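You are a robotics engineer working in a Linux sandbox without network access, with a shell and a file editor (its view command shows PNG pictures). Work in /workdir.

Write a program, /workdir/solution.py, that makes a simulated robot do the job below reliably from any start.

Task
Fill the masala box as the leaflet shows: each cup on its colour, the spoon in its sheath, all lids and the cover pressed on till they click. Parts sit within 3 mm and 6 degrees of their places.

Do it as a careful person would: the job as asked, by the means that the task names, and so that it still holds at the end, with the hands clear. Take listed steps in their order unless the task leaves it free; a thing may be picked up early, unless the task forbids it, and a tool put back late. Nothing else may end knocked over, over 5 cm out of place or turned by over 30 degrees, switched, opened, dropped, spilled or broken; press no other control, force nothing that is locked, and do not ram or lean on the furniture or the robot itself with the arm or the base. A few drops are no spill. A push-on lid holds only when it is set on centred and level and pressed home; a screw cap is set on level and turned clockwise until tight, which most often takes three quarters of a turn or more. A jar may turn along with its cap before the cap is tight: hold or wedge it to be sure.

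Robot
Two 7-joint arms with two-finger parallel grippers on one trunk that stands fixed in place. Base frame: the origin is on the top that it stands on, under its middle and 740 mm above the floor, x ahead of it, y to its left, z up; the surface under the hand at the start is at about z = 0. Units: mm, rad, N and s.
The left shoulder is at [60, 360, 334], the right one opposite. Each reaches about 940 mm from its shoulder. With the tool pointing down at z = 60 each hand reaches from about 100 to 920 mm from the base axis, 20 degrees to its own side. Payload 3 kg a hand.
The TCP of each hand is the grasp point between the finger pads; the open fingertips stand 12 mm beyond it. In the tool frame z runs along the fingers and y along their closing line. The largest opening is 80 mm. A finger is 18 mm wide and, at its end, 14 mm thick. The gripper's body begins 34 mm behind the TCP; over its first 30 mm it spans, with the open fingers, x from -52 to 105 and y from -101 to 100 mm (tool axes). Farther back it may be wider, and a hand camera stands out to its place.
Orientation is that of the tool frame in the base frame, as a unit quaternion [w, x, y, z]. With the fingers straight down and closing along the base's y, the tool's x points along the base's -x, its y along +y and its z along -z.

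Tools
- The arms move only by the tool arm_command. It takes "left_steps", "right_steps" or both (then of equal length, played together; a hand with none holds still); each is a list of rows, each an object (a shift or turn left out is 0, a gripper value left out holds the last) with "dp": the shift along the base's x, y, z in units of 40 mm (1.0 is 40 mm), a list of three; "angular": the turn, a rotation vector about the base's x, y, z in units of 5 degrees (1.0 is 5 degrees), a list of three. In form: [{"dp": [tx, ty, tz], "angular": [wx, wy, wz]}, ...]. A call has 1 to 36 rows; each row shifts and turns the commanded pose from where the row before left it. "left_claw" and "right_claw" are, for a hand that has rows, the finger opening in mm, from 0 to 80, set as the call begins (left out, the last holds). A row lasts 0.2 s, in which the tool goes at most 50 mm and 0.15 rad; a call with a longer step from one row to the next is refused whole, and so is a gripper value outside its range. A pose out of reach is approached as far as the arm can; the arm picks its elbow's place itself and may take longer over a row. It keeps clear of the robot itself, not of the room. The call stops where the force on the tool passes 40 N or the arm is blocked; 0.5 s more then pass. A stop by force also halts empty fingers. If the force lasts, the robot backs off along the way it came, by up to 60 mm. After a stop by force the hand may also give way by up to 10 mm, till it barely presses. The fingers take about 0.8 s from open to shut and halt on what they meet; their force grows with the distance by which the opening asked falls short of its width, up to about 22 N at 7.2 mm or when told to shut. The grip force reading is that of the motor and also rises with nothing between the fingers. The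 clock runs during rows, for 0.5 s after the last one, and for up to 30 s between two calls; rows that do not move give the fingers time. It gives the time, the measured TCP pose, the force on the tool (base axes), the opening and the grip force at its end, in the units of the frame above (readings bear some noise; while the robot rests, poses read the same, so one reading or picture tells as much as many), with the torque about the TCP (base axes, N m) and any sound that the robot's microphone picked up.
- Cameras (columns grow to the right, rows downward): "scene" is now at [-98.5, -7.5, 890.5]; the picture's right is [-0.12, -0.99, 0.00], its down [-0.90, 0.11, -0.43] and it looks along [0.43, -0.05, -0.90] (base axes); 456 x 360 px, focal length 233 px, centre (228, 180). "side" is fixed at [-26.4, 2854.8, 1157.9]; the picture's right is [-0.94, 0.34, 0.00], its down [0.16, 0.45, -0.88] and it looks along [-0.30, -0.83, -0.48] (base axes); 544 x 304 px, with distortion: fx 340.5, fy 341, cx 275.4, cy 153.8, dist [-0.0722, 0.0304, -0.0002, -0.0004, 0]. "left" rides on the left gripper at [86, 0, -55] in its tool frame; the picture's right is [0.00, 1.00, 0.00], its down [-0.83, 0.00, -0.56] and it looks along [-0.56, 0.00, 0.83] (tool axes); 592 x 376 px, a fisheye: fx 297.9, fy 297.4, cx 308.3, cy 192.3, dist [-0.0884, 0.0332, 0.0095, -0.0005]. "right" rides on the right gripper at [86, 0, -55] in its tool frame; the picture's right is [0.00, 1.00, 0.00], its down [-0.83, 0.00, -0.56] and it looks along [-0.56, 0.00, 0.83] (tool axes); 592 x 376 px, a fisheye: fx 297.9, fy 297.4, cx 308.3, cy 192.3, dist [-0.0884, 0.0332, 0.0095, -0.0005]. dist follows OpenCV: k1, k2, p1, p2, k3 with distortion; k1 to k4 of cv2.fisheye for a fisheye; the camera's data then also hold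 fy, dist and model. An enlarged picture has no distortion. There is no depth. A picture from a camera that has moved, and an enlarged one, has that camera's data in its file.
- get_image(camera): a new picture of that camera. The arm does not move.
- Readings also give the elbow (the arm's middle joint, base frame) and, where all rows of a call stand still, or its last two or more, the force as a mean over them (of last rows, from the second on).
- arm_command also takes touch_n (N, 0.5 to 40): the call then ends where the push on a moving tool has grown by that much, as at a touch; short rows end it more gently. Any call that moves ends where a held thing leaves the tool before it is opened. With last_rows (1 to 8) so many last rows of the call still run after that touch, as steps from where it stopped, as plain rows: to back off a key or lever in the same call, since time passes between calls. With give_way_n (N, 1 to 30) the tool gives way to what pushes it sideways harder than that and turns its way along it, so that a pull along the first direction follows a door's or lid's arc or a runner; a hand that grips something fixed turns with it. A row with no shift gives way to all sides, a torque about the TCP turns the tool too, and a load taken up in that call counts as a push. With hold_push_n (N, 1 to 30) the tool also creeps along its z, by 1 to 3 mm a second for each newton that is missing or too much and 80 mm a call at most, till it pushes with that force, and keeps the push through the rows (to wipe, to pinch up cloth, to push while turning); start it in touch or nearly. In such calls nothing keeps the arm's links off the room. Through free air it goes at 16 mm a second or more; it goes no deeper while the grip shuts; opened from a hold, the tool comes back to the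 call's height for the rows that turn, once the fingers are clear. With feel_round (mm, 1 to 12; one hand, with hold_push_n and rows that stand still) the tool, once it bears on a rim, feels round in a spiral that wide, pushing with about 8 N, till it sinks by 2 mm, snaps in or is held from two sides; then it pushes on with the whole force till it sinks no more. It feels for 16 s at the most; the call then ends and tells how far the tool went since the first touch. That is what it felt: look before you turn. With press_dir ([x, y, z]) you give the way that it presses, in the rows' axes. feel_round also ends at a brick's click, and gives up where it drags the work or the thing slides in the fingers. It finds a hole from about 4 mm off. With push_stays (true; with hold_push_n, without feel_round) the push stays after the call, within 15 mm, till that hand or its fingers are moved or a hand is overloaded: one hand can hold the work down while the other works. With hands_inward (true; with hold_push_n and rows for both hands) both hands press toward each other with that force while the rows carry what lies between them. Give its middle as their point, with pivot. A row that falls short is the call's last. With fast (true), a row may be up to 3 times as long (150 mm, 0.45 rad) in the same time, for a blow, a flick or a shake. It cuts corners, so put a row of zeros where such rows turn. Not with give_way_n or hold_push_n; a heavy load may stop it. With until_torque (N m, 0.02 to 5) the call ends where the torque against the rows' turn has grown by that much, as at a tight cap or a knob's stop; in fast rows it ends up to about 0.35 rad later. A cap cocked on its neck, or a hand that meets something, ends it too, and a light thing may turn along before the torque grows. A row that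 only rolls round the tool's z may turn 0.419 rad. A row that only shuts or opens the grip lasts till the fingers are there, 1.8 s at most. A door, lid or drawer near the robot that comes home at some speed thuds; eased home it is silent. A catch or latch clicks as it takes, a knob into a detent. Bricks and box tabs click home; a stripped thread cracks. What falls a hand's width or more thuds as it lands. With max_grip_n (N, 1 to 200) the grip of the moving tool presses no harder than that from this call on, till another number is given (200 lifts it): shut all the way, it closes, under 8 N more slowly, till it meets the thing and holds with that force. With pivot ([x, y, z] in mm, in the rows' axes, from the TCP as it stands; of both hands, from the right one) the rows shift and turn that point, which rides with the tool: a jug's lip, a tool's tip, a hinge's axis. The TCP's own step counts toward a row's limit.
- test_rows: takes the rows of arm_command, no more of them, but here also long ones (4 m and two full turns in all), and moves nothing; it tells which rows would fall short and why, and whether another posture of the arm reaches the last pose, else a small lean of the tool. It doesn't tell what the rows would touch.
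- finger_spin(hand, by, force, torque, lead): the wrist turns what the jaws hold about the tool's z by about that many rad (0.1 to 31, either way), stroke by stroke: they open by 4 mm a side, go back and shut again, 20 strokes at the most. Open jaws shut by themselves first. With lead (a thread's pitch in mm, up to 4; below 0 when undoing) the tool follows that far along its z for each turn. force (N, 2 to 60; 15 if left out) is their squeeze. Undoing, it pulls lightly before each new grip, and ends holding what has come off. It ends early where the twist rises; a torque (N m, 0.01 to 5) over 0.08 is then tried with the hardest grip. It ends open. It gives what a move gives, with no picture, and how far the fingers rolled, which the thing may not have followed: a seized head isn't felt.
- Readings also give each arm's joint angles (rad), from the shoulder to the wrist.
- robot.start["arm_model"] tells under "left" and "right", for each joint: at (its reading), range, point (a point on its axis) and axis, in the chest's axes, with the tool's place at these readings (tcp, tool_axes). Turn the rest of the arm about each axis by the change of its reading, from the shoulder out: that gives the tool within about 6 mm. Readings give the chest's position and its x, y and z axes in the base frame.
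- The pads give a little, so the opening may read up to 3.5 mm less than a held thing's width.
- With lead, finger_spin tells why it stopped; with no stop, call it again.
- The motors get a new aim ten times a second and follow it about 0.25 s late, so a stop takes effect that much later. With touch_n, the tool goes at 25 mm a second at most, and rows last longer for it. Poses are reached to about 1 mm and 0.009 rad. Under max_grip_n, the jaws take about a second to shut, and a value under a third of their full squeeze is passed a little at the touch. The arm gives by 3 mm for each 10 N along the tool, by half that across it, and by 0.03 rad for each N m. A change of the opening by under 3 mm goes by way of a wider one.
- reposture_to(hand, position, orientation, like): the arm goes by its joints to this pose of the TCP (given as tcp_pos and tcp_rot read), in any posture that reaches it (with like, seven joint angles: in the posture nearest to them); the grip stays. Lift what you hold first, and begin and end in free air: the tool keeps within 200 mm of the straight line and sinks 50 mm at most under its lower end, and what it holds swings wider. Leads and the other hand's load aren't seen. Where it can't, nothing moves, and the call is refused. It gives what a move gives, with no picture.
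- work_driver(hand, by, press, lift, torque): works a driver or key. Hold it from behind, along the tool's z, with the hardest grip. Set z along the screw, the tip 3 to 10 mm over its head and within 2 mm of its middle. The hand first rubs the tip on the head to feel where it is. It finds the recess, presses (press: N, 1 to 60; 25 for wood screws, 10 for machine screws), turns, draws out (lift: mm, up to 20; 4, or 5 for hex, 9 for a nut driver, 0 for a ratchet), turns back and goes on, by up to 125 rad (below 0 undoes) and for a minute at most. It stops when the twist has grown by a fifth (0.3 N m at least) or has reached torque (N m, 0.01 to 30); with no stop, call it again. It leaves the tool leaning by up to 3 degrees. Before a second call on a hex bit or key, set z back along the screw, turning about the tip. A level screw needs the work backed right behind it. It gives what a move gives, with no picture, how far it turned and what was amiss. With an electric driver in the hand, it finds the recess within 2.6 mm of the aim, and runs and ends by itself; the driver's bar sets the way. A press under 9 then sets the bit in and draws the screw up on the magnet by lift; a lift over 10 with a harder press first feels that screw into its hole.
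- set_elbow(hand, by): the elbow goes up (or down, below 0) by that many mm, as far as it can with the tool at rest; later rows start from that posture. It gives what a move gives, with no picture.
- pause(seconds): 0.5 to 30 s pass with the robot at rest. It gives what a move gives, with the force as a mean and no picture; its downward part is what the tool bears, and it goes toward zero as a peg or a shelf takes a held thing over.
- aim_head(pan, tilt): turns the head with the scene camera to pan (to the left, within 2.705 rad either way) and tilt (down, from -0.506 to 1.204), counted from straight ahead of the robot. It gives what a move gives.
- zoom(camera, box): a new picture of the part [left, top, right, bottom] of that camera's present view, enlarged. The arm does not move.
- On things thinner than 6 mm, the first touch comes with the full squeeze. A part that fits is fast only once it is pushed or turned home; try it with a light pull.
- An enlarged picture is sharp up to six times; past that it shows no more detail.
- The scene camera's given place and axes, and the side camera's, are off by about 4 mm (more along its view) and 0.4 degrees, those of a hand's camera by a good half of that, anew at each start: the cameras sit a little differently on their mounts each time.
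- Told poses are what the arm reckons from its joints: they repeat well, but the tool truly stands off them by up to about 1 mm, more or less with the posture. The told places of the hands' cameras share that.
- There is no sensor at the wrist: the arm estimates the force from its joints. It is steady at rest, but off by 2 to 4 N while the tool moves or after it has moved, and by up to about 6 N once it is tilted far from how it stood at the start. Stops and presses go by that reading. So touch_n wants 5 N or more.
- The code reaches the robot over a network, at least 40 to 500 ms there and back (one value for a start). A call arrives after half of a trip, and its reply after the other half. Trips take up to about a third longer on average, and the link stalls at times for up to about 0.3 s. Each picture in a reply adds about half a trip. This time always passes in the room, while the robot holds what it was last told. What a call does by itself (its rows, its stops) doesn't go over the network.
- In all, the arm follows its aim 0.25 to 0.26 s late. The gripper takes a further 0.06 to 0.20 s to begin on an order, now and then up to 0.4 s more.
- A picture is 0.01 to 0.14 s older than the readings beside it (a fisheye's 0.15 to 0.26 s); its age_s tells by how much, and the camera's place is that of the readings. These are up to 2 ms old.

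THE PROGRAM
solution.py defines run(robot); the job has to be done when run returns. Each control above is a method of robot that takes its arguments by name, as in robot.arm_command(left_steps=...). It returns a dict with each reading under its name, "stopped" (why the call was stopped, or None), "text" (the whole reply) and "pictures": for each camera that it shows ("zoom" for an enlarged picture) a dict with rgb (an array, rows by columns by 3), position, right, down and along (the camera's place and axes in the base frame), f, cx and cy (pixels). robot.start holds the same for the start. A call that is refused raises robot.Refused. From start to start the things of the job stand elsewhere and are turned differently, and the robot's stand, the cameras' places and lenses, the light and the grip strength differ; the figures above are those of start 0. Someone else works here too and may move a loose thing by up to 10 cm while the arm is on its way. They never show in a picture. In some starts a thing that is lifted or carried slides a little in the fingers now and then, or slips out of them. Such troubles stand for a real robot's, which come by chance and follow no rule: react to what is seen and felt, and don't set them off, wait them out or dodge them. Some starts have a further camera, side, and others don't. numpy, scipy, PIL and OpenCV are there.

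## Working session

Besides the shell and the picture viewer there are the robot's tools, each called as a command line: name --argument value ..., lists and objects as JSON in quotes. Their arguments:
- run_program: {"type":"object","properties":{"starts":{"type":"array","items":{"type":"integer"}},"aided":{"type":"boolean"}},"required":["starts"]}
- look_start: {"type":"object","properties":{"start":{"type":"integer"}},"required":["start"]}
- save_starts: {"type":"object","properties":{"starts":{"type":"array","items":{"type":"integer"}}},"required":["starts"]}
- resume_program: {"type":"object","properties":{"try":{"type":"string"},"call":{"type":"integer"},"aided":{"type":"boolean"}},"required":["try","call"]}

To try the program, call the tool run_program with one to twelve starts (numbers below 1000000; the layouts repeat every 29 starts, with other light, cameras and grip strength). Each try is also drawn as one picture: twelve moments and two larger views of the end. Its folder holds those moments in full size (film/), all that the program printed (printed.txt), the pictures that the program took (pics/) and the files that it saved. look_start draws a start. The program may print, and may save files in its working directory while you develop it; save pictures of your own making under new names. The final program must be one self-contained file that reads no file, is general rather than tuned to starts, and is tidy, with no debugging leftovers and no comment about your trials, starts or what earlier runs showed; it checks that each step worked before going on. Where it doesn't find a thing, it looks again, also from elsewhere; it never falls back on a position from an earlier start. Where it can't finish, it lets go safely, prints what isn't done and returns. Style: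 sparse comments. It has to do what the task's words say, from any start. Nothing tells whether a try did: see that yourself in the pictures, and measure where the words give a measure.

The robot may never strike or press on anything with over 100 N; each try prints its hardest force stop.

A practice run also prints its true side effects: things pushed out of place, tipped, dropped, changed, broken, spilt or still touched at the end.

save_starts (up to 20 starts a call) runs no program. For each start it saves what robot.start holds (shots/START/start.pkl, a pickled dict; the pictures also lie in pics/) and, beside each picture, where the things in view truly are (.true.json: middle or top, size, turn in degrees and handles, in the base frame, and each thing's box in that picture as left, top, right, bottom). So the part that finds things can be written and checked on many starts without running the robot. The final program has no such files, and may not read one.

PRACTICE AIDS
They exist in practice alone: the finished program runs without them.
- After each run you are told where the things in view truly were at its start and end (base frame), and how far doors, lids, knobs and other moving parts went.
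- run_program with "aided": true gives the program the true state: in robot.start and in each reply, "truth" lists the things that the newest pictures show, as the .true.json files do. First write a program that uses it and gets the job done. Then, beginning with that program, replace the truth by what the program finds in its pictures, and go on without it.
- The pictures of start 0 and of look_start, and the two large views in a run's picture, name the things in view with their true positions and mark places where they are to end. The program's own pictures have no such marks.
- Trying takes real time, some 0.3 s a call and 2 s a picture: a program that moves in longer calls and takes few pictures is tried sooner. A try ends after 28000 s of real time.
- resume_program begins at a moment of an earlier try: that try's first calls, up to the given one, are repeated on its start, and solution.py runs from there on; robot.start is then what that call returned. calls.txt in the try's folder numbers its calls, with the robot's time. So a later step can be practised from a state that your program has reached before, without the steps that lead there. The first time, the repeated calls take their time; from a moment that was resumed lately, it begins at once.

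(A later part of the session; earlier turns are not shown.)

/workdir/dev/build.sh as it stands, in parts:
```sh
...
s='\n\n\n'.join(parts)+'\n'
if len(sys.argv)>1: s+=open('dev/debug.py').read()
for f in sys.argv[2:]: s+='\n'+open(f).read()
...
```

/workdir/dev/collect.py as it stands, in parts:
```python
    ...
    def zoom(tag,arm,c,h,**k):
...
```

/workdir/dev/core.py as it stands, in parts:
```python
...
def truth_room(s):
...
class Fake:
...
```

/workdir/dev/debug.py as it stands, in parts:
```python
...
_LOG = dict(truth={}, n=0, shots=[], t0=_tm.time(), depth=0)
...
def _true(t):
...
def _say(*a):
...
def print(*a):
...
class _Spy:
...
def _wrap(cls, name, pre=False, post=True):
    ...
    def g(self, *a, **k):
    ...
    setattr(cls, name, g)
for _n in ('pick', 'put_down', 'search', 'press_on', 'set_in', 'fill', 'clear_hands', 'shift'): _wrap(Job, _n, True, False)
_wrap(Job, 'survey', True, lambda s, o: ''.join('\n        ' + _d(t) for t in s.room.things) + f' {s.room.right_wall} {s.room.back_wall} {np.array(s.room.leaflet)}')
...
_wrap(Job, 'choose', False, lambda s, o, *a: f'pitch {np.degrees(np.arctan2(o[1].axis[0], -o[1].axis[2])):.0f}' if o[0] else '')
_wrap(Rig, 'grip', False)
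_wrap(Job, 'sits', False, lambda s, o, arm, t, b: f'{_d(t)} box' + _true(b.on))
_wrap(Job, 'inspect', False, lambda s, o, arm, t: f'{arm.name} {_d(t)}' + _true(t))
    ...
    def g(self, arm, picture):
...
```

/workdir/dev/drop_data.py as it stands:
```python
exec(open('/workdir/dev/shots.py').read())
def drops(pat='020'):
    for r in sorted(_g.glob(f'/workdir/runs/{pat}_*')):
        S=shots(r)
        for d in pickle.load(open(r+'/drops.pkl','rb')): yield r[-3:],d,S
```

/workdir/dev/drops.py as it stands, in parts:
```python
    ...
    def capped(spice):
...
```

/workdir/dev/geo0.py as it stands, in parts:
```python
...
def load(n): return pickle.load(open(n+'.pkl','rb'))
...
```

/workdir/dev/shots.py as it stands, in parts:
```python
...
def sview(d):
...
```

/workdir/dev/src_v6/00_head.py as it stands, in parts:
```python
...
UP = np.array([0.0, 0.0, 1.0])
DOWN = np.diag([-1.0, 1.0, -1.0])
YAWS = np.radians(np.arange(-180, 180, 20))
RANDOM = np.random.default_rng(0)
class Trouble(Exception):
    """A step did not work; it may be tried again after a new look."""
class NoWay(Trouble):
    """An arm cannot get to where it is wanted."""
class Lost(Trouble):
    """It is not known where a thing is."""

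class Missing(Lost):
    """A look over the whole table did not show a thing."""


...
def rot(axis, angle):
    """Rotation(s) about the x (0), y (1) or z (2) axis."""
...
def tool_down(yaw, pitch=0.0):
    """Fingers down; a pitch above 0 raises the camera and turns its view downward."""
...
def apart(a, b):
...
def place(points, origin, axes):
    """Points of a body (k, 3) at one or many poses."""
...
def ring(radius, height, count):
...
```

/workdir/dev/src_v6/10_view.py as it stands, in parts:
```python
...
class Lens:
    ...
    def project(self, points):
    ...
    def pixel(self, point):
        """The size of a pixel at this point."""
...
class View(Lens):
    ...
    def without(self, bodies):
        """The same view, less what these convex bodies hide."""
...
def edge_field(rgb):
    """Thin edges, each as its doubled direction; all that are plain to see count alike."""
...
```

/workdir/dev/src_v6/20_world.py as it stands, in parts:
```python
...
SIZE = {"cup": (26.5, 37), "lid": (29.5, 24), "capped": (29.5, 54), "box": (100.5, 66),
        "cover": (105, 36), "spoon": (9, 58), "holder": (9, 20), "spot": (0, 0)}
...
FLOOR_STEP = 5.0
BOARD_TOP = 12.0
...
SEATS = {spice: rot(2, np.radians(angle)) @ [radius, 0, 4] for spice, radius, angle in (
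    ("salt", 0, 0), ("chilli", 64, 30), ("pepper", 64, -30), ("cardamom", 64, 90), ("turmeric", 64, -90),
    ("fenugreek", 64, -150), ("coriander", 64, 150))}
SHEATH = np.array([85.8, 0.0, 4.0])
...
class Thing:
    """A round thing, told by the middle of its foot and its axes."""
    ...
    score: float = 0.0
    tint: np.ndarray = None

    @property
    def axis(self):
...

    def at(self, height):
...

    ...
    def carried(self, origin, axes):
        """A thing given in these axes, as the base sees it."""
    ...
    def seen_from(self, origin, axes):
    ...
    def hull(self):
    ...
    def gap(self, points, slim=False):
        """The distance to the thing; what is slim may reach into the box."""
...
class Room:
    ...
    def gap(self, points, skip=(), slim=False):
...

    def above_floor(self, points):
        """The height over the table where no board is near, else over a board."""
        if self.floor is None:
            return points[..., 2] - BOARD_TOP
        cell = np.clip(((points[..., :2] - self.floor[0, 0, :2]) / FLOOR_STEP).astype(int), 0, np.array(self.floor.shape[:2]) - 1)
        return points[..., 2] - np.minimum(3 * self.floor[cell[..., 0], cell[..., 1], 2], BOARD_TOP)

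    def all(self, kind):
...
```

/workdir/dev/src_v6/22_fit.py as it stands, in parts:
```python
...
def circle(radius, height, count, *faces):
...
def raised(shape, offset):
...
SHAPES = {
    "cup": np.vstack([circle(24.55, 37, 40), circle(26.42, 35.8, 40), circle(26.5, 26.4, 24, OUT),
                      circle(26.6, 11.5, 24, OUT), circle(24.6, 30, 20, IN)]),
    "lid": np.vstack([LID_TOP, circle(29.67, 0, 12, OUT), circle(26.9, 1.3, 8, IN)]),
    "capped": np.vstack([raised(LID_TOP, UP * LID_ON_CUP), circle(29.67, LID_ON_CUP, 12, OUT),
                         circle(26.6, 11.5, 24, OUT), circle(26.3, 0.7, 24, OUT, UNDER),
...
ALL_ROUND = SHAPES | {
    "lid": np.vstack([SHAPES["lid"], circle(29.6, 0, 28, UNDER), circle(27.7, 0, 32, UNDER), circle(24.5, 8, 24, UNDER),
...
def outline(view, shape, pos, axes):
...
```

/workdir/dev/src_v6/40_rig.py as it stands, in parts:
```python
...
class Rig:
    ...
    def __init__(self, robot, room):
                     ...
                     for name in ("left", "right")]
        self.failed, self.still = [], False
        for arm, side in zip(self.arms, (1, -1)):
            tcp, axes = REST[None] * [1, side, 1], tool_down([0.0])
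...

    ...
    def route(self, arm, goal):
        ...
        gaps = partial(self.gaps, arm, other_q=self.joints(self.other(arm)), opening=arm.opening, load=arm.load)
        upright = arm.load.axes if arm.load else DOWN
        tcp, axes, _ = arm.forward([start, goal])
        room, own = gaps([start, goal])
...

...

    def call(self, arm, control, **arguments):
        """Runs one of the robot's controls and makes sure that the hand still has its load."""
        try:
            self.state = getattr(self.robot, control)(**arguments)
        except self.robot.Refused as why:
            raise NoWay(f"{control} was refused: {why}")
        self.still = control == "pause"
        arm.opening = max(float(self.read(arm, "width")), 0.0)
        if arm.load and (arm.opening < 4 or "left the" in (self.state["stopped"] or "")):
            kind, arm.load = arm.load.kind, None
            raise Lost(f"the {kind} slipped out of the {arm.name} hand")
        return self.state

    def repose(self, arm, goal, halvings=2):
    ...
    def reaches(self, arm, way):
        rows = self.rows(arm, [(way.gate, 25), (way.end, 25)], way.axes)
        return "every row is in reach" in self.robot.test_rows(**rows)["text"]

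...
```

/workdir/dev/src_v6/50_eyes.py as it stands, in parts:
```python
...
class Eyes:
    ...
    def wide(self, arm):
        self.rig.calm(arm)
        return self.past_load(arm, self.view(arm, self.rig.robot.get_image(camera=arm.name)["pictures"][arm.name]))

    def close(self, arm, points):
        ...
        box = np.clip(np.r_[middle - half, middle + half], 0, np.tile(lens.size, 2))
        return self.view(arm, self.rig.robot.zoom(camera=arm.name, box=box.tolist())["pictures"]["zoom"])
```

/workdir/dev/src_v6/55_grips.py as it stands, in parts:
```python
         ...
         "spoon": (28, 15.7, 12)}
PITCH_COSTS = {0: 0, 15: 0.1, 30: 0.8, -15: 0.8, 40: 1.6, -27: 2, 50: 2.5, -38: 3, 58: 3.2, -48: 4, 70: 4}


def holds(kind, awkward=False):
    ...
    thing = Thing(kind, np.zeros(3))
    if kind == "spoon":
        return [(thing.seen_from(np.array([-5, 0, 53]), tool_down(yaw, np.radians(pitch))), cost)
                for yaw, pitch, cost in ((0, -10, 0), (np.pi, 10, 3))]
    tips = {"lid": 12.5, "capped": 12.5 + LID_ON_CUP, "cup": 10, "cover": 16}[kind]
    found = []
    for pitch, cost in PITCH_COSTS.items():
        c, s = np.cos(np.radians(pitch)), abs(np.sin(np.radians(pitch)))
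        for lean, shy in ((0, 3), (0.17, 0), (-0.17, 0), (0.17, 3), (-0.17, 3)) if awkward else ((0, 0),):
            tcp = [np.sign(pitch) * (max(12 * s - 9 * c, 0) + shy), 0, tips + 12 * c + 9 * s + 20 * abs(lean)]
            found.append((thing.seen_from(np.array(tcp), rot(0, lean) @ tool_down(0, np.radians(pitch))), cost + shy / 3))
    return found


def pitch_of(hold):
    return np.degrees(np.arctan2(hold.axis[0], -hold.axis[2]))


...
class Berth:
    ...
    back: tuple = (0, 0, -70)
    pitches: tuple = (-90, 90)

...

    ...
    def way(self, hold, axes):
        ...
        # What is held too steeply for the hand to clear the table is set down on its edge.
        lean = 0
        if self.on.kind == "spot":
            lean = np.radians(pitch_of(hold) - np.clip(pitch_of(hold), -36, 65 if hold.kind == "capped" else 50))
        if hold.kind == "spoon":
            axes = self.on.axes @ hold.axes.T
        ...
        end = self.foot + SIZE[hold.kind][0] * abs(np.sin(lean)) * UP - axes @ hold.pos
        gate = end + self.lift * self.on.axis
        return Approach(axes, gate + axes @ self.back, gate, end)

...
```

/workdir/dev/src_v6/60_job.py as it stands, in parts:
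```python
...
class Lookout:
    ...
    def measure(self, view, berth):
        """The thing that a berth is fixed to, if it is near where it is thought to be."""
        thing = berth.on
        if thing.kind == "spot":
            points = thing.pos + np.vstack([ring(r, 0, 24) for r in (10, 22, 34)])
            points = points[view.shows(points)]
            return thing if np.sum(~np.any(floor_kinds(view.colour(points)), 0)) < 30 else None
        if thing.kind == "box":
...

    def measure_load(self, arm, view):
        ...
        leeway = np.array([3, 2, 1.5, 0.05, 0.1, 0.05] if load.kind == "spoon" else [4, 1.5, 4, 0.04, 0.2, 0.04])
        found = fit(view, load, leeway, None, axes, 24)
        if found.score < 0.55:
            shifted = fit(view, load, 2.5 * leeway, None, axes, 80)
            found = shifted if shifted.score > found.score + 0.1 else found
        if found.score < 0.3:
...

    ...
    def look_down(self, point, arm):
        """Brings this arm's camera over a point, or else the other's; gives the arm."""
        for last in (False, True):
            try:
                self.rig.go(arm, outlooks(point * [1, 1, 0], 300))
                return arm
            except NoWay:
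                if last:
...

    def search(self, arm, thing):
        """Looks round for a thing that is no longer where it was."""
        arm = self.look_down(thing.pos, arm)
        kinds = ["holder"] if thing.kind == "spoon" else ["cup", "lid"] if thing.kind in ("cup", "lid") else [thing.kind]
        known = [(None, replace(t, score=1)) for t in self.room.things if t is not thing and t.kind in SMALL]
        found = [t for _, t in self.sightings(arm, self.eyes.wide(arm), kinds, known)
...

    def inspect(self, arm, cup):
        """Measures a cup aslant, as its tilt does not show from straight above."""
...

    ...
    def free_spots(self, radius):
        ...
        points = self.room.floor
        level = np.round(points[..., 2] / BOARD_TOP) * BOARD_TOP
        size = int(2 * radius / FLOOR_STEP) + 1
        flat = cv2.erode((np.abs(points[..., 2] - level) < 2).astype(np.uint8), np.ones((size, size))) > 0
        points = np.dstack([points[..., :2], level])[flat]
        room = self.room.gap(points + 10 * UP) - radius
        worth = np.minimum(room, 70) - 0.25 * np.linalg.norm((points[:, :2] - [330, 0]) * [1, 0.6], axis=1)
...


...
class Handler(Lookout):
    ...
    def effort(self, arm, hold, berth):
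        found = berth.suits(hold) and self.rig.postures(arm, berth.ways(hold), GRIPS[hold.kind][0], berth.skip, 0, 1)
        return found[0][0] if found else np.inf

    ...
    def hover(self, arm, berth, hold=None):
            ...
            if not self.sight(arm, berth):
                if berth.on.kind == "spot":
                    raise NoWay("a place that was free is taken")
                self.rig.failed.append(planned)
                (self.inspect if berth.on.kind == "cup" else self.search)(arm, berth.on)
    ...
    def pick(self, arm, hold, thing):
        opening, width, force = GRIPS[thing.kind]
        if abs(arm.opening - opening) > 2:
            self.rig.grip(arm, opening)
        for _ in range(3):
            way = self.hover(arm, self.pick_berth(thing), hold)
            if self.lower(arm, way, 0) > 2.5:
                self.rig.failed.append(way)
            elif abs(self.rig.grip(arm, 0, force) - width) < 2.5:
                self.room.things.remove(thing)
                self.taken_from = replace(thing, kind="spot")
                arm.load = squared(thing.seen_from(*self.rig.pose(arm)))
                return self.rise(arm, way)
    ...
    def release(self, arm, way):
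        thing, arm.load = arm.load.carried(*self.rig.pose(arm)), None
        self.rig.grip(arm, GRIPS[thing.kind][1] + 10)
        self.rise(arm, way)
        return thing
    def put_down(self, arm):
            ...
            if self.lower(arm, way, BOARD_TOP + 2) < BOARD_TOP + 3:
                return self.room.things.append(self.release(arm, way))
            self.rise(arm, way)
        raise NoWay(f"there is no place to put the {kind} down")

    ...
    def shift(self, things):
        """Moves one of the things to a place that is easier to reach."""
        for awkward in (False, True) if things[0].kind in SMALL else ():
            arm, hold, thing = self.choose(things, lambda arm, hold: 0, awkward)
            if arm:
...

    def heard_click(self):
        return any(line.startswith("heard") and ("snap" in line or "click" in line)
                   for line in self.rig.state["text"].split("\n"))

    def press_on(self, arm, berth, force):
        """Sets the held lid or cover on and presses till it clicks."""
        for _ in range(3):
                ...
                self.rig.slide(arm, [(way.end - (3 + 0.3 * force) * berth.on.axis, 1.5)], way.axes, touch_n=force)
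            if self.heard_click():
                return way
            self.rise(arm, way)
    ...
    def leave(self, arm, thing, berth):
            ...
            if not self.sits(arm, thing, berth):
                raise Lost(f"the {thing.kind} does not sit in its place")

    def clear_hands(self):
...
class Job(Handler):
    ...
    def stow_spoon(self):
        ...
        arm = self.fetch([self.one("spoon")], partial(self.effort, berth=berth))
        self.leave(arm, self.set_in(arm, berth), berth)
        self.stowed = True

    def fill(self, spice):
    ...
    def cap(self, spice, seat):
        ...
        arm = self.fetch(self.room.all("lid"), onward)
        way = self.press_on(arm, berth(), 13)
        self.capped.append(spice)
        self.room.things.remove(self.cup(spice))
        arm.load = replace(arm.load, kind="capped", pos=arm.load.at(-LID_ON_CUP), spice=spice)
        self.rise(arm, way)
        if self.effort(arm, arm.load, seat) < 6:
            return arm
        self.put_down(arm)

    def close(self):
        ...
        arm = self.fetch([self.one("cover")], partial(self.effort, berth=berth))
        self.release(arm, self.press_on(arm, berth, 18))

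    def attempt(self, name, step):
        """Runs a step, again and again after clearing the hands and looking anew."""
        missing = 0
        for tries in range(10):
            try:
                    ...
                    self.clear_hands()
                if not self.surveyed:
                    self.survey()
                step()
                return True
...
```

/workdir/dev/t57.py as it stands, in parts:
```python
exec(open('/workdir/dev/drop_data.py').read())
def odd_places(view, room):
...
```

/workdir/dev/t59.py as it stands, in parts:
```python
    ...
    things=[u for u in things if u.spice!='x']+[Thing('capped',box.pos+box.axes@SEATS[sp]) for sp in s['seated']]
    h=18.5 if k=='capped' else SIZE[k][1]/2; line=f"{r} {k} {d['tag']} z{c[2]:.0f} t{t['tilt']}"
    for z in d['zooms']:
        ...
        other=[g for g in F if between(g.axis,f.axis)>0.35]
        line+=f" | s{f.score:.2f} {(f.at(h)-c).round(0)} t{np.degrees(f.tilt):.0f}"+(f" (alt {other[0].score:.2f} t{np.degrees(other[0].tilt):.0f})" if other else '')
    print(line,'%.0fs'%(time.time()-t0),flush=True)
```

```bash
cd /workdir; cat > dev/src/25_fallen.py <<'E'
# ---------------------------------------------------------------- finding what has fallen

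FALLEN_TILTS = {"lid": (0, 35, 70, 150, 180), "capped": (0, 40, 85, 150), "cup": (0,), "cover": (0, 15, 30),
                "spoon": (90, 270)}
EMPTY_BOX = np.vstack([SHAPES["rim"], circle(98, 4, 72), *(
    raised(circle(*edge, 24), seat) for seat in SEATS.values() for edge in ((25.2, 0), (27.3, 5), (29.3, 5), (29.3, 0)))])


def odd_places(view, room, near):
    """Where edges of all directions gather that belong to no known thing, the likeliest first."""
    points, rgb, seen = from_above(view.without([thing.hull() for thing in room.things]), 20, 1.5, 0.85)
    edges = edge_field(rgb) * (seen & (room.gap(points) > 0))[..., None]
    edges *= np.sum(edges ** 2, -1, keepdims=True) ** 2
    mixed = (cv2.GaussianBlur(np.linalg.norm(edges, axis=-1), None, 12)
             - np.linalg.norm(cv2.GaussianBlur(edges, None, 12), axis=-1))
    spots = [points[i, j] for i, j in peaks(mixed * np.exp(-apart(points, near) / 200), 0.004, 41, 6)]
    return [spot for spot in spots if on_floor(view, spot, 45)]


def unexplained(view, things):
    """The same view, less the edges of these things."""
    view, keep = copy(view), np.ones(view.clear.shape, np.uint8)
    for thing in things:
        shape = EMPTY_BOX if thing.kind == "box" else SHAPES[thing.kind]
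        points, _, seen = outline(view, shape, thing.pos, thing.axes)
        along = 3.8 * shape[:, 3:6] @ thing.axes.T
        dashes = view.project(np.stack([points - along, points + along], 1)[seen > 0])
        cv2.polylines(keep, dashes.round().astype(np.int32), False, 0, int(1.6 / view.pixel(thing.pos)) + 1)
    view.fields = {0: edge_field(view.rgb) * keep[..., None]}
    return view


def fallen_poses(kind, floor, tilt, count=10000):
    """Random poses round a point of the floor; what lies nearly level may also lie on other things."""
    radius, height = SIZE[kind]
    axes = rot(2, RANDOM.uniform(-np.pi, np.pi, count)) @ rot(1, np.radians(RANDOM.normal(tilt, 5 * (kind != "spoon"), count)))
    pos = floor + RANDOM.uniform(-1, 1, (count, 3)) * (20 + radius / 3) - height / 2 * axes[..., 2]
    under = RANDOM.choice([0, 0, 4, 8, 12, 12, 30, 45, 60][:9 if tilt < 45 else 6], count)
    pos[:, 2] = floor[2] + 4 if kind == "spoon" else under - np.min(axes[:, 2] @ Thing(kind, 0 * UP).hull().T, 1)
    return pos, axes


def fit_fallen(view, thing, leeway, starts=24):
    free = [1, 1, 0, 0, 0, 0.04] if thing.kind == "spoon" else [1, 1, 2] + [1.2 / SIZE[thing.kind][0]] * 3
    return fit(view, thing, leeway * np.array(free), ALL_ROUND[thing.kind], starts=starts)


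def any_way_up(view, kind, floor):
    """Fits of a fallen thing near a point of the floor."""
    blur = 2.0 ** max(np.round(np.log2((0.6 + SIZE[kind][0] / 40) / view.pixel(floor))), 0)
    found = []
    for tilt in FALLEN_TILTS[kind]:
        pos, axes = fallen_poses(kind, floor, tilt)
        best = np.argsort(-agreement(view, ALL_ROUND[kind][::5], Thing(kind, pos, axes), blur))[:6]
        found += [fit_fallen(view, Thing(kind, pos[i], axes[i], fallen=True), 6, 12) for i in best]
    found = [fit_fallen(view, thing, 3) for thing in sorted(found, key=lambda t: -t.score)[:6]]
    return [thing for thing in found if -10 < thing.hull()[:, 2].min() < (75 if thing.tilt < 0.7 else 22)]
E
python - <<'E'
exec(open('/workdir/dev/sub.py').read())
sub('00_head.py','''class Missing(Lost):''','''class Slipped(Lost):
    """A thing has fallen out of the fingers."""


class Missing(Lost):''')
sub('20_world.py','''    tint: np.ndarray = None
''','''    tint: np.ndarray = None
    fallen: bool = False
''','''    def above_floor(self, points):
        """The height over the table where no board is near, else over a board."""
        if self.floor is None:
            return points[..., 2] - BOARD_TOP
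        cell = np.clip(((points[..., :2] - self.floor[0, 0, :2]) / FLOOR_STEP).astype(int), 0, np.array(self.floor.shape[:2]) - 1)
        return points[..., 2] - np.minimum(3 * self.floor[cell[..., 0], cell[..., 1], 2], BOARD_TOP)
''','''    def level(self, points):
        """The floor's height, smoothed across the edges of boards."""
        if self.floor is None:
            return BOARD_TOP
        cell = ((points[..., :2] - self.floor[0, 0, :2]) / FLOOR_STEP).astype(int)
        cell = np.clip(cell, 0, np.array(self.floor.shape[:2]) - 1)
        return self.floor[cell[..., 0], cell[..., 1], 2]

    def above_floor(self, points):
        """The height over the table where no board is near, else over a board."""
        return points[..., 2] - np.minimum(3 * self.level(points), BOARD_TOP)

    def under(self, points):
        """The points of the table or boards under these."""
        return points * [1, 1, 0] + np.multiply.outer(self.level(points) > BOARD_TOP / 2, BOARD_TOP * UP)
''')
sub('40_rig.py','''        self.failed, self.still = [], False
''','''        self.failed, self.dropped = [], None
        self.still = self.clicked = False
''','''        upright = arm.load.axes if arm.load else DOWN
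''','''        upright = arm.load.axes if arm.load and not arm.load.fallen else DOWN
''','''    def call(self, arm, control, **arguments):
        """Runs one of the robot's controls and makes sure that the hand still has its load."""
        try:
            self.state = getattr(self.robot, control)(**arguments)
        except self.robot.Refused as why:
            raise NoWay(f"{control} was refused: {why}")
        self.still = control == "pause"
        arm.opening = max(float(self.read(arm, "width")), 0.0)
        if arm.load and (arm.opening < 4 or "left the" in (self.state["stopped"] or "")):
            kind, arm.load = arm.load.kind, None
            raise Lost(f"the {kind} slipped out of the {arm.name} hand")
        return self.state
''','''    def ask(self, control, **arguments):
        """Runs one of the robot's controls and listens for a click."""
        try:
            reply = getattr(self.robot, control)(**arguments)
        except self.robot.Refused as why:
            raise NoWay(f"{control} was refused: {why}")
        self.clicked |= any(line.startswith("heard") and ("snap" in line or "click" in line)
                            for line in reply["text"].split("\\n"))
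        return reply

    def call(self, arm, control, **arguments):
        """Moves an arm and makes sure that the hand still has its load."""
        self.state, self.still = self.ask(control, **arguments), control == "pause"
        arm.opening = max(float(self.read(arm, "width")), 0.0)
        if arm.load and (arm.opening < 4 or "left the" in (self.state["stopped"] or "")):
            self.dropped, arm.load = arm.load.carried(*self.pose(arm)), None
            raise Slipped(f"the {self.dropped.kind} slipped out of the {arm.name} hand")
''','''self.robot.test_rows(**rows)["text"]''','''self.ask("test_rows", **rows)["text"]''')
sub('50_eyes.py','''self.rig.robot.get_image(camera=arm.name)''','''self.rig.ask("get_image", camera=arm.name)''',
'''self.rig.robot.zoom(camera=arm.name, box=box.tolist())''','''self.rig.ask("zoom", camera=arm.name, box=box.tolist())''')
sub('55_grips.py','''PITCH_COSTS = {0: 0, 15: 0.1, 30: 0.8, -15: 0.8, 40: 1.6, -27: 2, 50: 2.5, -38: 3, 58: 3.2, -48: 4, 70: 4}
''','''RIM_GRIPS = {"lid": (78, 58.5, 200), "capped": (74, 52, 200)}
PITCH_COSTS = {0: 0, 15: 0.1, 30: 0.8, -15: 0.8, 40: 1.6, -27: 2, 50: 2.5, -38: 3, 58: 3.2, -48: 4, 70: 4, 85: 4.5}
''','''        return [(thing.seen_from(np.array([-5, 0, 53]), tool_down(yaw, np.radians(pitch))), cost)
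                for yaw, pitch, cost in ((0, -10, 0), (np.pi, 10, 3))]
''','''        standing = (([-5, 0, 53], 0, -10, 0), ([-5, 0, 53], np.pi, 10, 3))
        lying = (([10.5, 0, 48], 0, 65, 0), ([-10.5, 0, 48], np.pi, 65, 0))
        return [(thing.seen_from(np.array(tcp), tool_down(yaw, np.radians(pitch))), cost)
                for tcp, yaw, pitch, cost in (lying if awkward else standing)]
''','''(max(12 * s - 9 * c, 0) + shy)''','''(np.clip(12 * s - 9 * c, 0, 8.2) + shy)''','''    return found


def pitch_of(hold):
    return np.degrees(np.arctan2(hold.axis[0], -hold.axis[2]))
''','''    # What lies upside down is taken across its rim, to be turned over.
    for pitch in (115, 130, 143) if awkward and kind in RIM_GRIPS else ():
        axes = tool_down(0, np.radians(pitch))
        found.append((thing.seen_from((4.5 if kind == "lid" else 12) * UP - 5 * axes[:, 2], axes), pitch / 20))
    return found


def pitch_of(hold):
    return np.degrees(np.arctan2(hold.axis[0], -hold.axis[2]))


def grip_for(hold):
    return (RIM_GRIPS if pitch_of(hold) > 100 else GRIPS)[hold.kind]
''','''        lean = 0
        if self.on.kind == "spot":
            lean = np.radians(pitch_of(hold) - np.clip(pitch_of(hold), -36, 65 if hold.kind == "capped" else 50))
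''','''        lean, pitch = 0, pitch_of(hold)
        if self.on.kind == "spot":
            lean = np.radians(pitch - np.clip(pitch, -36, 65 if hold.kind == "capped" else 60 if pitch > 100 else 50))
''','''        gate = end + self.lift * self.on.axis
''','''        gate = end + self.lift * (-axes[:, 2] if self.on.fallen else self.on.axis)
''')
sub('60_job.py','''        thing = berth.on
        if thing.kind == "spot":''','''        thing = berth.on
        if thing.fallen:
            found = fit_fallen(view, thing, 4, 40)
            return found if found.score > 0.38 else None
        if thing.kind == "spot":''','''        found = fit(view, load, leeway, None, axes, 24)
        if found.score < 0.55:
            shifted = fit(view, load, 2.5 * leeway, None, axes, 80)
''','''        shape = (ALL_ROUND if load.fallen else SHAPES)[load.kind]
        found = fit(view, load, leeway, shape, axes, 24)
        if found.score < 0.55:
            shifted = fit(view, load, 2.5 * leeway, shape, axes, 80)
''','''        """Brings this arm's camera over a point, or else the other's; gives the arm."""
        for last in (False, True):
            try:
                self.rig.go(arm, outlooks(point * [1, 1, 0], 300))
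                return arm
''','''        """Brings this arm's camera over a point, or else the other's, from a new side each time; gives the arm."""
        for last in (False, True):
            try:
                self.rig.failed.append(self.rig.go(arm, outlooks(point * [1, 1, 0], 300)))
                return arm
''','''        """Looks round for a thing that is no longer where it was."""
''','''        """Looks round for a thing that is no longer where it was."""
        if thing.fallen:
            raise Lost(f"the {thing.kind} does not lie as it seemed to")
''','''    def inspect(self, arm, cup):''','''    def find_fallen(self, dropped):
        """Looks under the place where a thing fell, at odd places round it and in the box."""
        arm = self.look_down(dropped.pos, self.rig.handiest(outlooks(dropped.pos * [1, 1, 0], 300)))
        box, found = self.one("box"), []
        spots = [dropped.at(15), *odd_places(self.eyes.wide(arm), self.room, dropped.pos)]
        if apart(dropped.pos, box.pos) < 170:
            spots += list(place(np.array(list(SEATS.values())), box.pos, box.axes))
        for spot in map(self.room.under, spots):
            view = self.eyes.close(arm, spot + 20 * UP + ring(SIZE[dropped.kind][0] + 35, 0, 8))
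            found += any_way_up(unexplained(view, self.room.things), dropped.kind, spot)
            if any(thing.score > 0.56 for thing in found):
                break
        return max((thing for thing in found if thing.score > 0.33), key=lambda t: t.score, default=None)

    def stands_free(self, thing):
        return thing.tilt < 0.45 and thing.pos[2] < 20 and self.room.gap(thing.at(10)[None])[0] > SIZE[thing.kind][0]

    def inspect(self, arm, cup):''','''        level = np.round(points[..., 2] / BOARD_TOP) * BOARD_TOP
        size = int(2 * radius / FLOOR_STEP) + 1
        flat = cv2.erode((np.abs(points[..., 2] - level) < 2).astype(np.uint8), np.ones((size, size))) > 0
        points = np.dstack([points[..., :2], level])[flat]
''','''        size = int(2 * radius / FLOOR_STEP) + 1
        flat = np.abs(points - self.room.under(points))[..., 2] < 2
        points = self.room.under(points[cv2.erode(flat.astype(np.uint8), np.ones((size, size))) > 0])
''','''berth.ways(hold), GRIPS[hold.kind][0], berth.skip, 0, 1)''','''berth.ways(hold), grip_for(hold)[0], berth.skip, 0, 1)''',
'''        opening, width, force = GRIPS[thing.kind]
''','''        opening, width, force = grip_for(hold)
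''','''                self.taken_from = replace(thing, kind="spot")
''','''                self.taken_from = self.taken_from if thing.fallen else replace(thing, kind="spot")
''','''        self.rig.grip(arm, GRIPS[thing.kind][1] + 10)
''','''        self.rig.grip(arm, min(arm.opening + 10, 80))
''','''                return self.room.things.append(self.release(arm, way))
            self.rise(arm, way)
''','''                thing = self.release(arm, way)
                self.rig.dropped = thing if thing.fallen and thing.tilt > 0.2 else None
                return self.room.things.append(thing)
            self.rise(arm, way)
''','''        for awkward in (False, True) if things[0].kind in SMALL else ():
''','''        for awkward in (False, True):
''','''    def heard_click(self):
        return any(line.startswith("heard") and ("snap" in line or "click" in line)
                   for line in self.rig.state["text"].split("\\n"))

''','''    def retrieve(self):
        """Looks for what was dropped and, unless it stands free, stands it up in a free place."""
        box, self.surveyed = self.one("box"), False
        inside = [Thing("capped", SEATS[spice]) for spice in self.seated] + [Thing("spoon", SHEATH)] * self.stowed
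        known = self.room.things + [thing.carried(box.pos, box.axes) for thing in inside]
        for _ in range(6):
            self.room.things = [thing for thing in known if not thing.fallen]
            try:
                thing = self.find_fallen(self.rig.dropped)
                if thing and self.stands_free(thing):
                    break
                if thing:
                    self.room.things.append(thing)
                    self.shift([thing])
            except Trouble as trouble:
                print(f"picking up what fell: {trouble}")
                self.clear_hands()
            if not self.rig.dropped:
                break
        self.rig.dropped = None

''','''        for _ in range(3):
            way = self.hover(arm, berth)
            short = self.lower(arm, way, 4)
            if not self.heard_click() and''','''        self.rig.clicked = False
        for _ in range(3):
            way = self.hover(arm, berth)
            short = self.lower(arm, way, 4)
            if not self.rig.clicked and''','''            if self.heard_click():
''','''            if self.rig.clicked:
''','''                raise Lost(f"the {thing.kind} does not sit in its place")
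''','''                self.rig.dropped = thing
                raise Lost(f"the {thing.kind} does not sit in its place")
''','''        self.leave(arm, self.set_in(arm, berth), berth)
        self.stowed = True
''','''        try:
            spoon = self.set_in(arm, berth)
        except Slipped:
            if apart(self.rig.dropped.pos, berth.foot) > 4:
                raise
            spoon, self.rig.dropped = self.rig.dropped, None
            self.clear_hands()
        self.leave(arm, spoon, berth)
        self.stowed = True
''','''        way = self.press_on(arm, berth(), 13)
        self.capped.append(spice)
        self.room.things.remove(self.cup(spice))
''','''        try:
            way = self.press_on(arm, berth(), 13)
        finally:
            # A lid that slips just over its cup may click on by itself.
            if self.rig.clicked:
                self.capped.append(spice)
                self.room.things.remove(self.cup(spice))
                self.rig.dropped = None
''','''        self.release(arm, self.press_on(arm, berth, 18))
''','''        try:
            self.release(arm, self.press_on(arm, berth, 18))
        except Slipped:
            if not self.rig.clicked:
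                raise
''','''                if not self.surveyed:
                    self.survey()
''','''                if self.rig.dropped:
                    self.retrieve()
                if not self.surveyed:
                    self.survey()
''')
E
dev/build.sh; grep -n "look_down\|GRIPS" dev/src/*.py | cut -c1-140
```

```text
1812 lines
dev/src/55_grips.py:4:GRIPS = {"lid": (30, 13, 200), "capped": (30, 13, 200), "cup": (70, 52, 200), "cover": (46, 26, 200),
dev/src/55_grips.py:6:RIM_GRIPS = {"lid": (78, 58.5, 200), "capped": (74, 52, 200)}
dev/src/55_grips.py:26:    for pitch in (115, 130, 143) if awkward and kind in RIM_GRIPS else ():
dev/src/55_grips.py:37:    return (RIM_GRIPS if pitch_of(hold) > 100 else GRIPS)[hold.kind]
dev/src/60_job.py:143:    def look_down(self, point, arm):
dev/src/60_job.py:158:        arm = self.look_down(thing.pos, arm)
dev/src/60_job.py:172:        arm = self.look_down(dropped.pos, self.rig.handiest(outlooks(dropped.pos * [1, 1, 0], 300)))
```

```bash
cd /workdir; python - <<'E'
exec(open('/workdir/dev/sub.py').read())
sub('60_job.py','''        if thing.fallen:
            raise Lost(f"the {thing.kind} does not lie as it seemed to")
''','','''                if berth.on.kind == "spot":
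                    raise NoWay("a place that was free is taken")
''','''                if berth.on.kind == "spot" or berth.on.fallen:
                    raise NoWay(f"the {berth.on.kind} is not as it seemed")
''')
sub('dev/debug.py',"""'clear_hands', 'shift'): _wrap""","""'clear_hands', 'shift', 'retrieve'): _wrap""",
"""_wrap(Rig, 'grip', False)""","""_wrap(Rig, 'grip', False)
_wrap(Job, 'find_fallen', False, lambda s, o, d: _true(replace(o or d, spice=d.spice or (s.capped or [0])[-1])) + (' FREE' if o and s.stands_free(o) else ''))""")
E
cat > dev/inject.py <<'E'
_PLAN = {}
_hover0 = Job.hover
def _hover2(self, arm, berth, hold=None):
    load, rig, R = arm.load, self.rig, _LOG['R']
    tag = load and not load.fallen and berth.on.kind != 'spot' and _PLAN.pop((load.kind, len(self.seated)), None)
    if not tag: return _hover0(self, arm, berth, hold)
    now = np.radians(pitch_of(load)); box = self.one('box')
    if tag in ('near', 'gate'):
        way = _hover0(self, arm, berth, hold)
        if tag == 'gate': rig.slide(arm, [(way.gate, 15), (way.gate + (way.end - way.gate) * R.uniform(0, 0.6), 10)], way.axes)
        else: rig.slide(arm, [(rig.pose(arm)[0] + np.r_[R.uniform(-14, 14, 2), -R.uniform(0, 20 if load.kind == 'capped' else 45)], 20)])
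    else:
        spots = list(islice(self.free_spots(45), 5))
        where = (spots[R.integers(len(spots))].pos + 135 * UP if tag == 'table' else
                 box.pos + rot(2, R.uniform(0, 7))[:, 0] * R.uniform(10, 170 if load.kind == 'cover' else 105) + 150 * UP)
        pitch = {'lid': R.uniform(85, 105), 'capped': R.uniform(45, 85), 'spoon': R.uniform(0, 10)}[load.kind] if tag == 'table' else 0
        rig.go(arm, [pose_only(tool_down(yaw, now + np.radians(pitch)), where) for yaw in YAWS])
    _say('DROP', load.kind, tag, rig.pose(arm)[0])
    rig.grip(arm, 45); rig.call(arm, 'pause', seconds=2)
    if tag == 'gate': rig.slide(arm, [(rig.pose(arm)[0] + 20 * UP, 20)])
    rig.grip(arm, 0)
    raise Trouble('injection failed')
Job.hover = _hover2
_run1 = run
def run(robot):
    R = _LOG['R'] = np.random.default_rng(int(abs(robot.start['left_tcp_pos'][0]) * 100 + abs(robot.start['right_tcp_pos'][1]) * 77))
    k = R.permutation(7)
    _PLAN.update({('spoon', 0): R.choice(['table', 'table', 'gate']), ('lid', k[0]): 'table', ('lid', k[1]): R.choice(['near', 'near', 'gate']),
                  ('capped', k[2]): 'table', ('capped', max(k[3:5])): R.choice(['near', 'gate', 'box']), ('cover', 7): R.choice(['near', 'gate', 'box', 'box'])})
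    _say('PLAN', {(a, int(b)): str(c) for (a, b), c in _PLAN.items()})
    _run1(robot)
E
dev/build.sh debug dev/inject.py
cat > dev/t62.py <<'E'
exec(open('/workdir/dev/drop_data.py').read())
# offline: the new finder and the planner on the recorded drops
for r,d,S in drops():
    t=d['true']; k=d['kind']
    if k+':'+d['tag'] not in sys.argv[1] or not t or (t['tilt']<20 and d['tag']!='box'): continue
    s=S[d['wide']]; c=np.array(t['centre'],float); t0=time.time()
    job=Job(Fake(0)); job.room=job.rig.room=truth_room(int(r)); things=[Thing(**u) for u in s['things']]; box=[u for u in things if u.kind=='box'][0]
    job.room.things=[u for u in things if u.spice!='x']+[Thing('capped',box.pos+box.axes@SEATS[sp]) for sp in s['seated']]
    job.room.floor=floor_grid()*[1,1,0]; fl=floor_seen(sview(s)); keep=copy(job.room); map_room(fl,keep); job.room.floor=keep.floor
    h=18.5 if k=='capped' else SIZE[k][1]/2; line=f"{r} {k} {d['tag']} z{c[2]:.0f} t{t['tilt']}"
    F=any_way_up(unexplained(sview(S[d['zooms'][0]]),job.room.things),k,job.room.under(c+RANDOM.uniform(-15,15,3)))
    if not F: print(line,'none'); continue
    f=max(F,key=lambda t:t.score); line+=f" | s{f.score:.2f} {(f.at(h)-c).round(0)} t{np.degrees(f.tilt):.0f}"
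    if len(d['zooms'])>1: g=fit_fallen(sview(S[d['zooms'][1]]),f,4,40); line+=f" | s{g.score:.2f} {(g.at(h)-c).round(0)} t{np.degrees(g.tilt):.0f}"
    job.room.things.append(f)
    for awk in (False,True):
        arm,hold,th=job.choose([f],lambda a,h:0,awk)
        if arm: break
    if arm:
        line+=f' {arm.name} pitch {pitch_of(hold):.0f}'; job.room.things.remove(f); arm.load=replace(hold,fallen=True)
        if k=='spoon': B=[Berth(replace(job.one('holder'),axes=rot(2,y)),lift=32) for y in YAWS]
        else: B=[Berth(sp,lift=40,back=(-20,0,-55)) for sp in islice(job.free_spots(33),12)]
        line+=' put '+' '.join('%.0f'%job.effort(arm,arm.load,b) for b in B).replace('inf','-')
    else: line+=' NO HOLD'
    print(line,'%.0fs'%(time.time()-t0),flush=True)
E
(python dev/t62.py "capped:table spoon:table capped:box" > dev/o1.txt 2>&1 &  python dev/t62.py "lid:cup lid:table lid:box" > dev/o2.txt 2>&1; wait); cat dev/o1.txt dev/o2.txt
```

```text
1939 lines
401 capped table z40 t85 | s0.60 [2. 0. 4.] t84 | s0.59 [1. 1. 2.] t85 left pitch 50 put 0 0 0 0 0 0 0 1 0 0 1 0 5s
402 capped table z40 t85 | s0.65 [-1.  1.  2.] t85 | s0.65 [-0.  0.  1.] t85 right pitch 58 put 0 0 0 1 0 1 0 1 0 0 1 0 5s
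403 spoon table z16 t90 | s0.47 [ 0. -1. -0.] t90 | s0.36 [ 0. -3. -0.] t90 right pitch 65 put - - - - 4 3 2 2 1 1 1 1 1 - - - - - 1s
403 capped table z28 t85 | s0.54 [0. 1. 3.] t85 left pitch -38 put 1 1 1 1 1 1 1 1 0 1 - 2 7s
404 capped box z32 t84 | s0.42 [-0.  1.  3.] t84 | s0.53 [-1.  1.  1.] t85 NO HOLD 5s
405 capped box z30 t0 | s0.47 [-1. -0. -2.] t2 | s0.68 [-1. -1. -1.] t1 left pitch 0 put 1 0 - - - - - - - - - - 6s
405 capped table z45 t149 | s0.73 [0. 0. 1.] t149 | s0.66 [-1. -0.  1.] t149 NO HOLD 5s
405 capped table z40 t85 | s0.63 [1. 1. 3.] t85 | s0.65 [-0.  0.  1.] t85 right pitch 50 put 0 0 0 0 0 0 0 1 0 1 0 0 4s
407 capped table z33 t149 | s0.74 [-0.  0.  1.] t149 | s0.62 [-0.  0.  1.] t149 NO HOLD 5s
408 capped table z28 t85 | s0.60 [0. 0. 2.] t86 | s0.55 [-0.  0.  1.] t86 left pitch 70 put 1 0 1 0 0 0 1 0 0 0 0 1 7s
409 spoon table z16 t90 | s0.44 [ 1. -0.  0.] t90 | s0.42 [ 2. -0.  0.] t90 NO HOLD 1s
410 capped box z32 t84 | s0.40 [-1.  0.  4.] t83 | s0.53 [-1. -0.  1.] t85 NO HOLD 5s
410 capped table z28 t84 | s0.63 [-0. -1.  2.] t84 left pitch 85 put 0 1 1 0 1 0 0 2 0 3 0 0 6s
411 capped box z34 t74 | s0.25 [30.  7. -4.] t79 | s0.16 [25. 11.  1.] t90 left pitch 85 put 1 0 1 0 - - 2 3 - - 3 8s
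411 capped table z40 t85 | s0.62 [1. 0. 1.] t85 | s0.55 [ 1. -0.  1.] t85 left pitch 50 put 0 0 0 0 0 0 0 0 0 1 0 0 4s
412 capped table z40 t85 | s0.62 [-1. -3.  3.] t84 | s0.58 [-1. -1.  1.] t85 left pitch 50 put 0 0 0 0 0 0 0 0 0 0 0 0 5s
401 lid box z33 t90 | s0.47 [30. 15. 18.] t66 | s0.38 [31. 16. 20.] t56 left pitch 85 put 0 0 0 0 0 0 0 0 0 0 0 3 5s
402 lid box z78 t0 | s0.49 [-0.  0. -1.] t4 | s0.80 [ 0.  1. -1.] t0 left pitch 0 put 1 3 0 - 1 - 2 - 0 - 0 - 8s
402 lid cup z42 t48 | s0.70 [ 0.  1. -2.] t48 | s0.48 [ 0.  1. -1.] t48 right pitch 15 put 0 0 0 0 0 0 0 1 0 0 0 1 5s
403 lid box z17 t150 | s0.38 [-0. -1. -2.] t153 | s0.43 [0. 1. 1.] t150 NO HOLD 6s
403 lid table z12 t180 | s0.76 [-1. -1.  0.] t180 NO HOLD 5s
404 lid cup z30 t50 | s0.65 [ 0. -0. -1.] t50 right pitch 58 put 0 0 0 0 0 0 0 0 0 0 0 0 6s
405 lid cup z37 t31 | s0.78 [-0.  1. -1.] t31 | s0.58 [-1.  0. -0.] t31 right pitch 15 put 0 0 0 0 0 0 0 0 0 0 0 - 7s
405 lid table z12 t180 | s0.80 [0. 1. 0.] t179 | s0.66 [0. 1. 0.] t180 NO HOLD 5s
406 lid box z17 t150 | s0.43 [-1.  0.  1.] t150 | s0.60 [-1.  0.  1.] t150 NO HOLD 6s
406 lid cup z32 t62 | s0.45 [-0.  0. -2.] t62 | s0.37 [-3. -1.  5.] t62 left pitch 30 put 0 0 0 2 - 0 0 1 0 0 4 0 6s
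407 lid box z12 t180 | s0.72 [-2.  0.  0.] t180 | s0.57 [-2.  0.  0.] t179 NO HOLD 6s
407 lid cup z42 t46 | s0.74 [-2.  0. -2.] t46 | s0.49 [-2. -0. -1.] t46 right pitch 15 put 0 0 0 1 0 4 3 0 - - 0 - 5s
407 lid table z13 t150 | s0.58 [-0. -0. -0.] t150 | s0.48 [-0. -0.  1.] t150 NO HOLD 5s
408 lid box z17 t150 | s0.49 [-19.  12.  21.] t78 | s0.16 [-17.  11.  15.] t65 left pitch 70 put 0 0 1 0 2 0 0 1 1 1 0 3 6s
409 lid box z17 t149 | s0.38 [-1. -0. -1.] t150 | s0.65 [-1. -0.  0.] t149 NO HOLD 4s
410 lid cup z24 t180 | s0.77 [ 0. -0.  0.] t180 | s0.63 [ 0. -0.  1.] t180 NO HOLD 4s
411 lid cup z12 t180 | s0.79 [ 0.  0. -0.] t180 | s0.62 [ 1. -0. -0.] t179 NO HOLD 4s
411 lid table z13 t150 | s0.69 [ 1. -0. -0.] t150 | s0.57 [ 1. -1. -0.] t149 NO HOLD 4s
412 lid box z61 t11 | s0.44 [ 0.  1. -2.] t12 | s0.75 [ 0.  1. -1.] t11 left pitch 15 put 1 3 1 - - - - - 1 - - - 5s
412 lid cup z31 t65 | s0.30 [ 3. -6.  9.] t79 right pitch 70 put 0 0 1 1 0 1 1 1 2 3 1 1 5s
```

```bash
cd /workdir; python - <<'E'
exec(open('/workdir/dev/sub.py').read())
sub('55_grips.py','pitches: tuple = (-90, 90)','pitches: tuple = (-180, 180)',
'''    if kind == "spoon":
        standing = (([-5, 0, 53], 0, -10, 0), ([-5, 0, 53], np.pi, 10, 3))
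        lying = (([10.5, 0, 48], 0, 65, 0), ([-10.5, 0, 48], np.pi, 65, 0))
        return [(thing.seen_from(np.array(tcp), tool_down(yaw, np.radians(pitch))), cost)
                for tcp, yaw, pitch, cost in (lying if awkward else standing)]
''','''    if kind == "spoon":
        standing = [(-5, 53, 0, -10, 0), (-5, 53, np.pi, 10, 3)]
        lying = [(np.cos(yaw) * x, 48.5, yaw, pitch, cost) for yaw in (0, np.pi)
                 for x, pitch, cost in ((10.4, 65, 0), (-10.6, -47, 1), (9.6, 76, 3))]
        return [(thing.seen_from(np.array([x, 0, z]), tool_down(yaw, np.radians(pitch))), cost)
                for x, z, yaw, pitch, cost in (lying if awkward else standing)]
''','(115, 130, 143)','(92, 115, 130, 143)','pitch_of(hold) > 100','pitch_of(hold) > 90','pitch > 100','pitch > 90','"capped": (74, 52, 200)','"capped": GRIPS["cup"]')
sub('60_job.py','found.score > 0.38 else','found.score > 0.33 else')
E
sed -i "s/    if k+':'+d\['tag'\] not in sys.argv\[1\] or not t or .*/    if k+':'+d['tag'] not in sys.argv[1] or not t or not (t['tilt']>88 or d['tag']=='box' and t['tilt']>70): continue/" dev/t62.py
(python dev/t62.py "capped:table spoon:table capped:box" > dev/o1.txt 2>&1 &  python dev/t62.py "lid:cup lid:table lid:box" > dev/o2.txt 2>&1; wait); cat dev/o1.txt dev/o2.txt
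```

```text
403 spoon table z16 t90 | s0.47 [ 0. -1. -0.] t90 | s0.36 [ 0. -3. -0.] t90 right pitch 65 put - - - - 4 3 2 2 1 1 1 1 1 - - - - - 1s
404 capped box z32 t84 | s0.24 [-16.   4.  15.] t93 | s0.23 [-15.  -1.  13.] t83 NO HOLD 4s
405 capped table z45 t149 | s0.73 [0. 0. 0.] t149 | s0.65 [-1. -0.  1.] t149 left pitch 115 put 3 3 3 2 3 3 3 3 3 3 3 3 8s
407 capped table z33 t149 | s0.75 [-0.  0.  1.] t149 | s0.60 [-0.  0.  1.] t149 left pitch 143 put - 2 5 2 - 3 2 3 3 - 3 3 6s
409 spoon table z16 t90 | s0.44 [ 1. -0.  0.] t90 | s0.42 [ 2. -0.  0.] t90 NO HOLD 1s
410 capped box z32 t84 | s0.25 [-22.  12.  12.] t90 | s0.20 [-21.  10.  12.] t102 left pitch 85 put 0 0 0 1 0 0 3 0 - 0 2 1 4s
411 capped box z34 t74 | s0.24 [29. -2. -9.] t77 | s0.18 [ 28.  -2. -17.] t72 left pitch 70 put 1 1 1 0 3 - 3 2 - - 2 6s
401 lid box z33 t90 | s0.47 [30. 15. 18.] t66 | s0.38 [31. 16. 20.] t56 left pitch 85 put 0 0 0 0 0 0 0 0 0 0 0 3 4s
403 lid box z17 t150 | s0.36 [-0. -0. -5.] t149 | s0.39 [-0.  1.  2.] t151 NO HOLD 4s
403 lid table z12 t180 | s0.77 [-1. -1.  0.] t180 left pitch 143 put 2 2 2 - 2 - 2 2 2 2 2 2 6s
405 lid table z12 t180 | s0.80 [ 0.  1. -0.] t179 | s0.66 [0. 1. 0.] t180 NO HOLD 4s
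406 lid box z17 t150 | s0.40 [-1.  0.  1.] t150 | s0.60 [-1.  0.  1.] t150 NO HOLD 4s
407 lid box z12 t180 | s0.71 [-2.  0.  0.] t180 | s0.57 [-2.  0.  0.] t179 NO HOLD 5s
407 lid table z13 t150 | s0.58 [-0. -0. -0.] t150 | s0.49 [-0. -0.  1.] t150 right pitch 143 put 2 3 2 - 3 3 - 3 2 5 2 3 5s
408 lid box z17 t150 | s0.52 [-20.  13.  19.] t78 | s0.16 [-19.   9.  19.] t65 left pitch 70 put 0 0 1 0 2 0 0 1 1 1 0 3 5s
409 lid box z17 t149 | s0.35 [-0.  0.  1.] t157 | s0.62 [-1. -0.  0.] t149 NO HOLD 5s
410 lid cup z24 t180 | s0.77 [ 0. -0.  0.] t180 | s0.63 [0. 0. 1.] t180 left pitch 143 put 2 3 2 2 4 2 2 2 2 2 2 2 7s
411 lid cup z12 t180 | s0.77 [ 0.  1. -0.] t179 | s0.63 [ 1. -0.  0.] t179 left pitch 143 put 2 2 2 2 2 - 2 - 2 - 3 2 7s
411 lid table z13 t150 | s0.69 [ 1. -0. -0.] t149 | s0.57 [ 1. -1. -0.] t149 right pitch 130 put 2 4 3 4 2 4 2 5 2 2 - 3 5s
```

```bash
cd /workdir; sed -i 's/(92, 115, 130, 143)/(92, 115, 130, 143, 160)/' dev/src/55_grips.py; dev/build.sh debug dev/inject.py
```

```text
1940 lines
```

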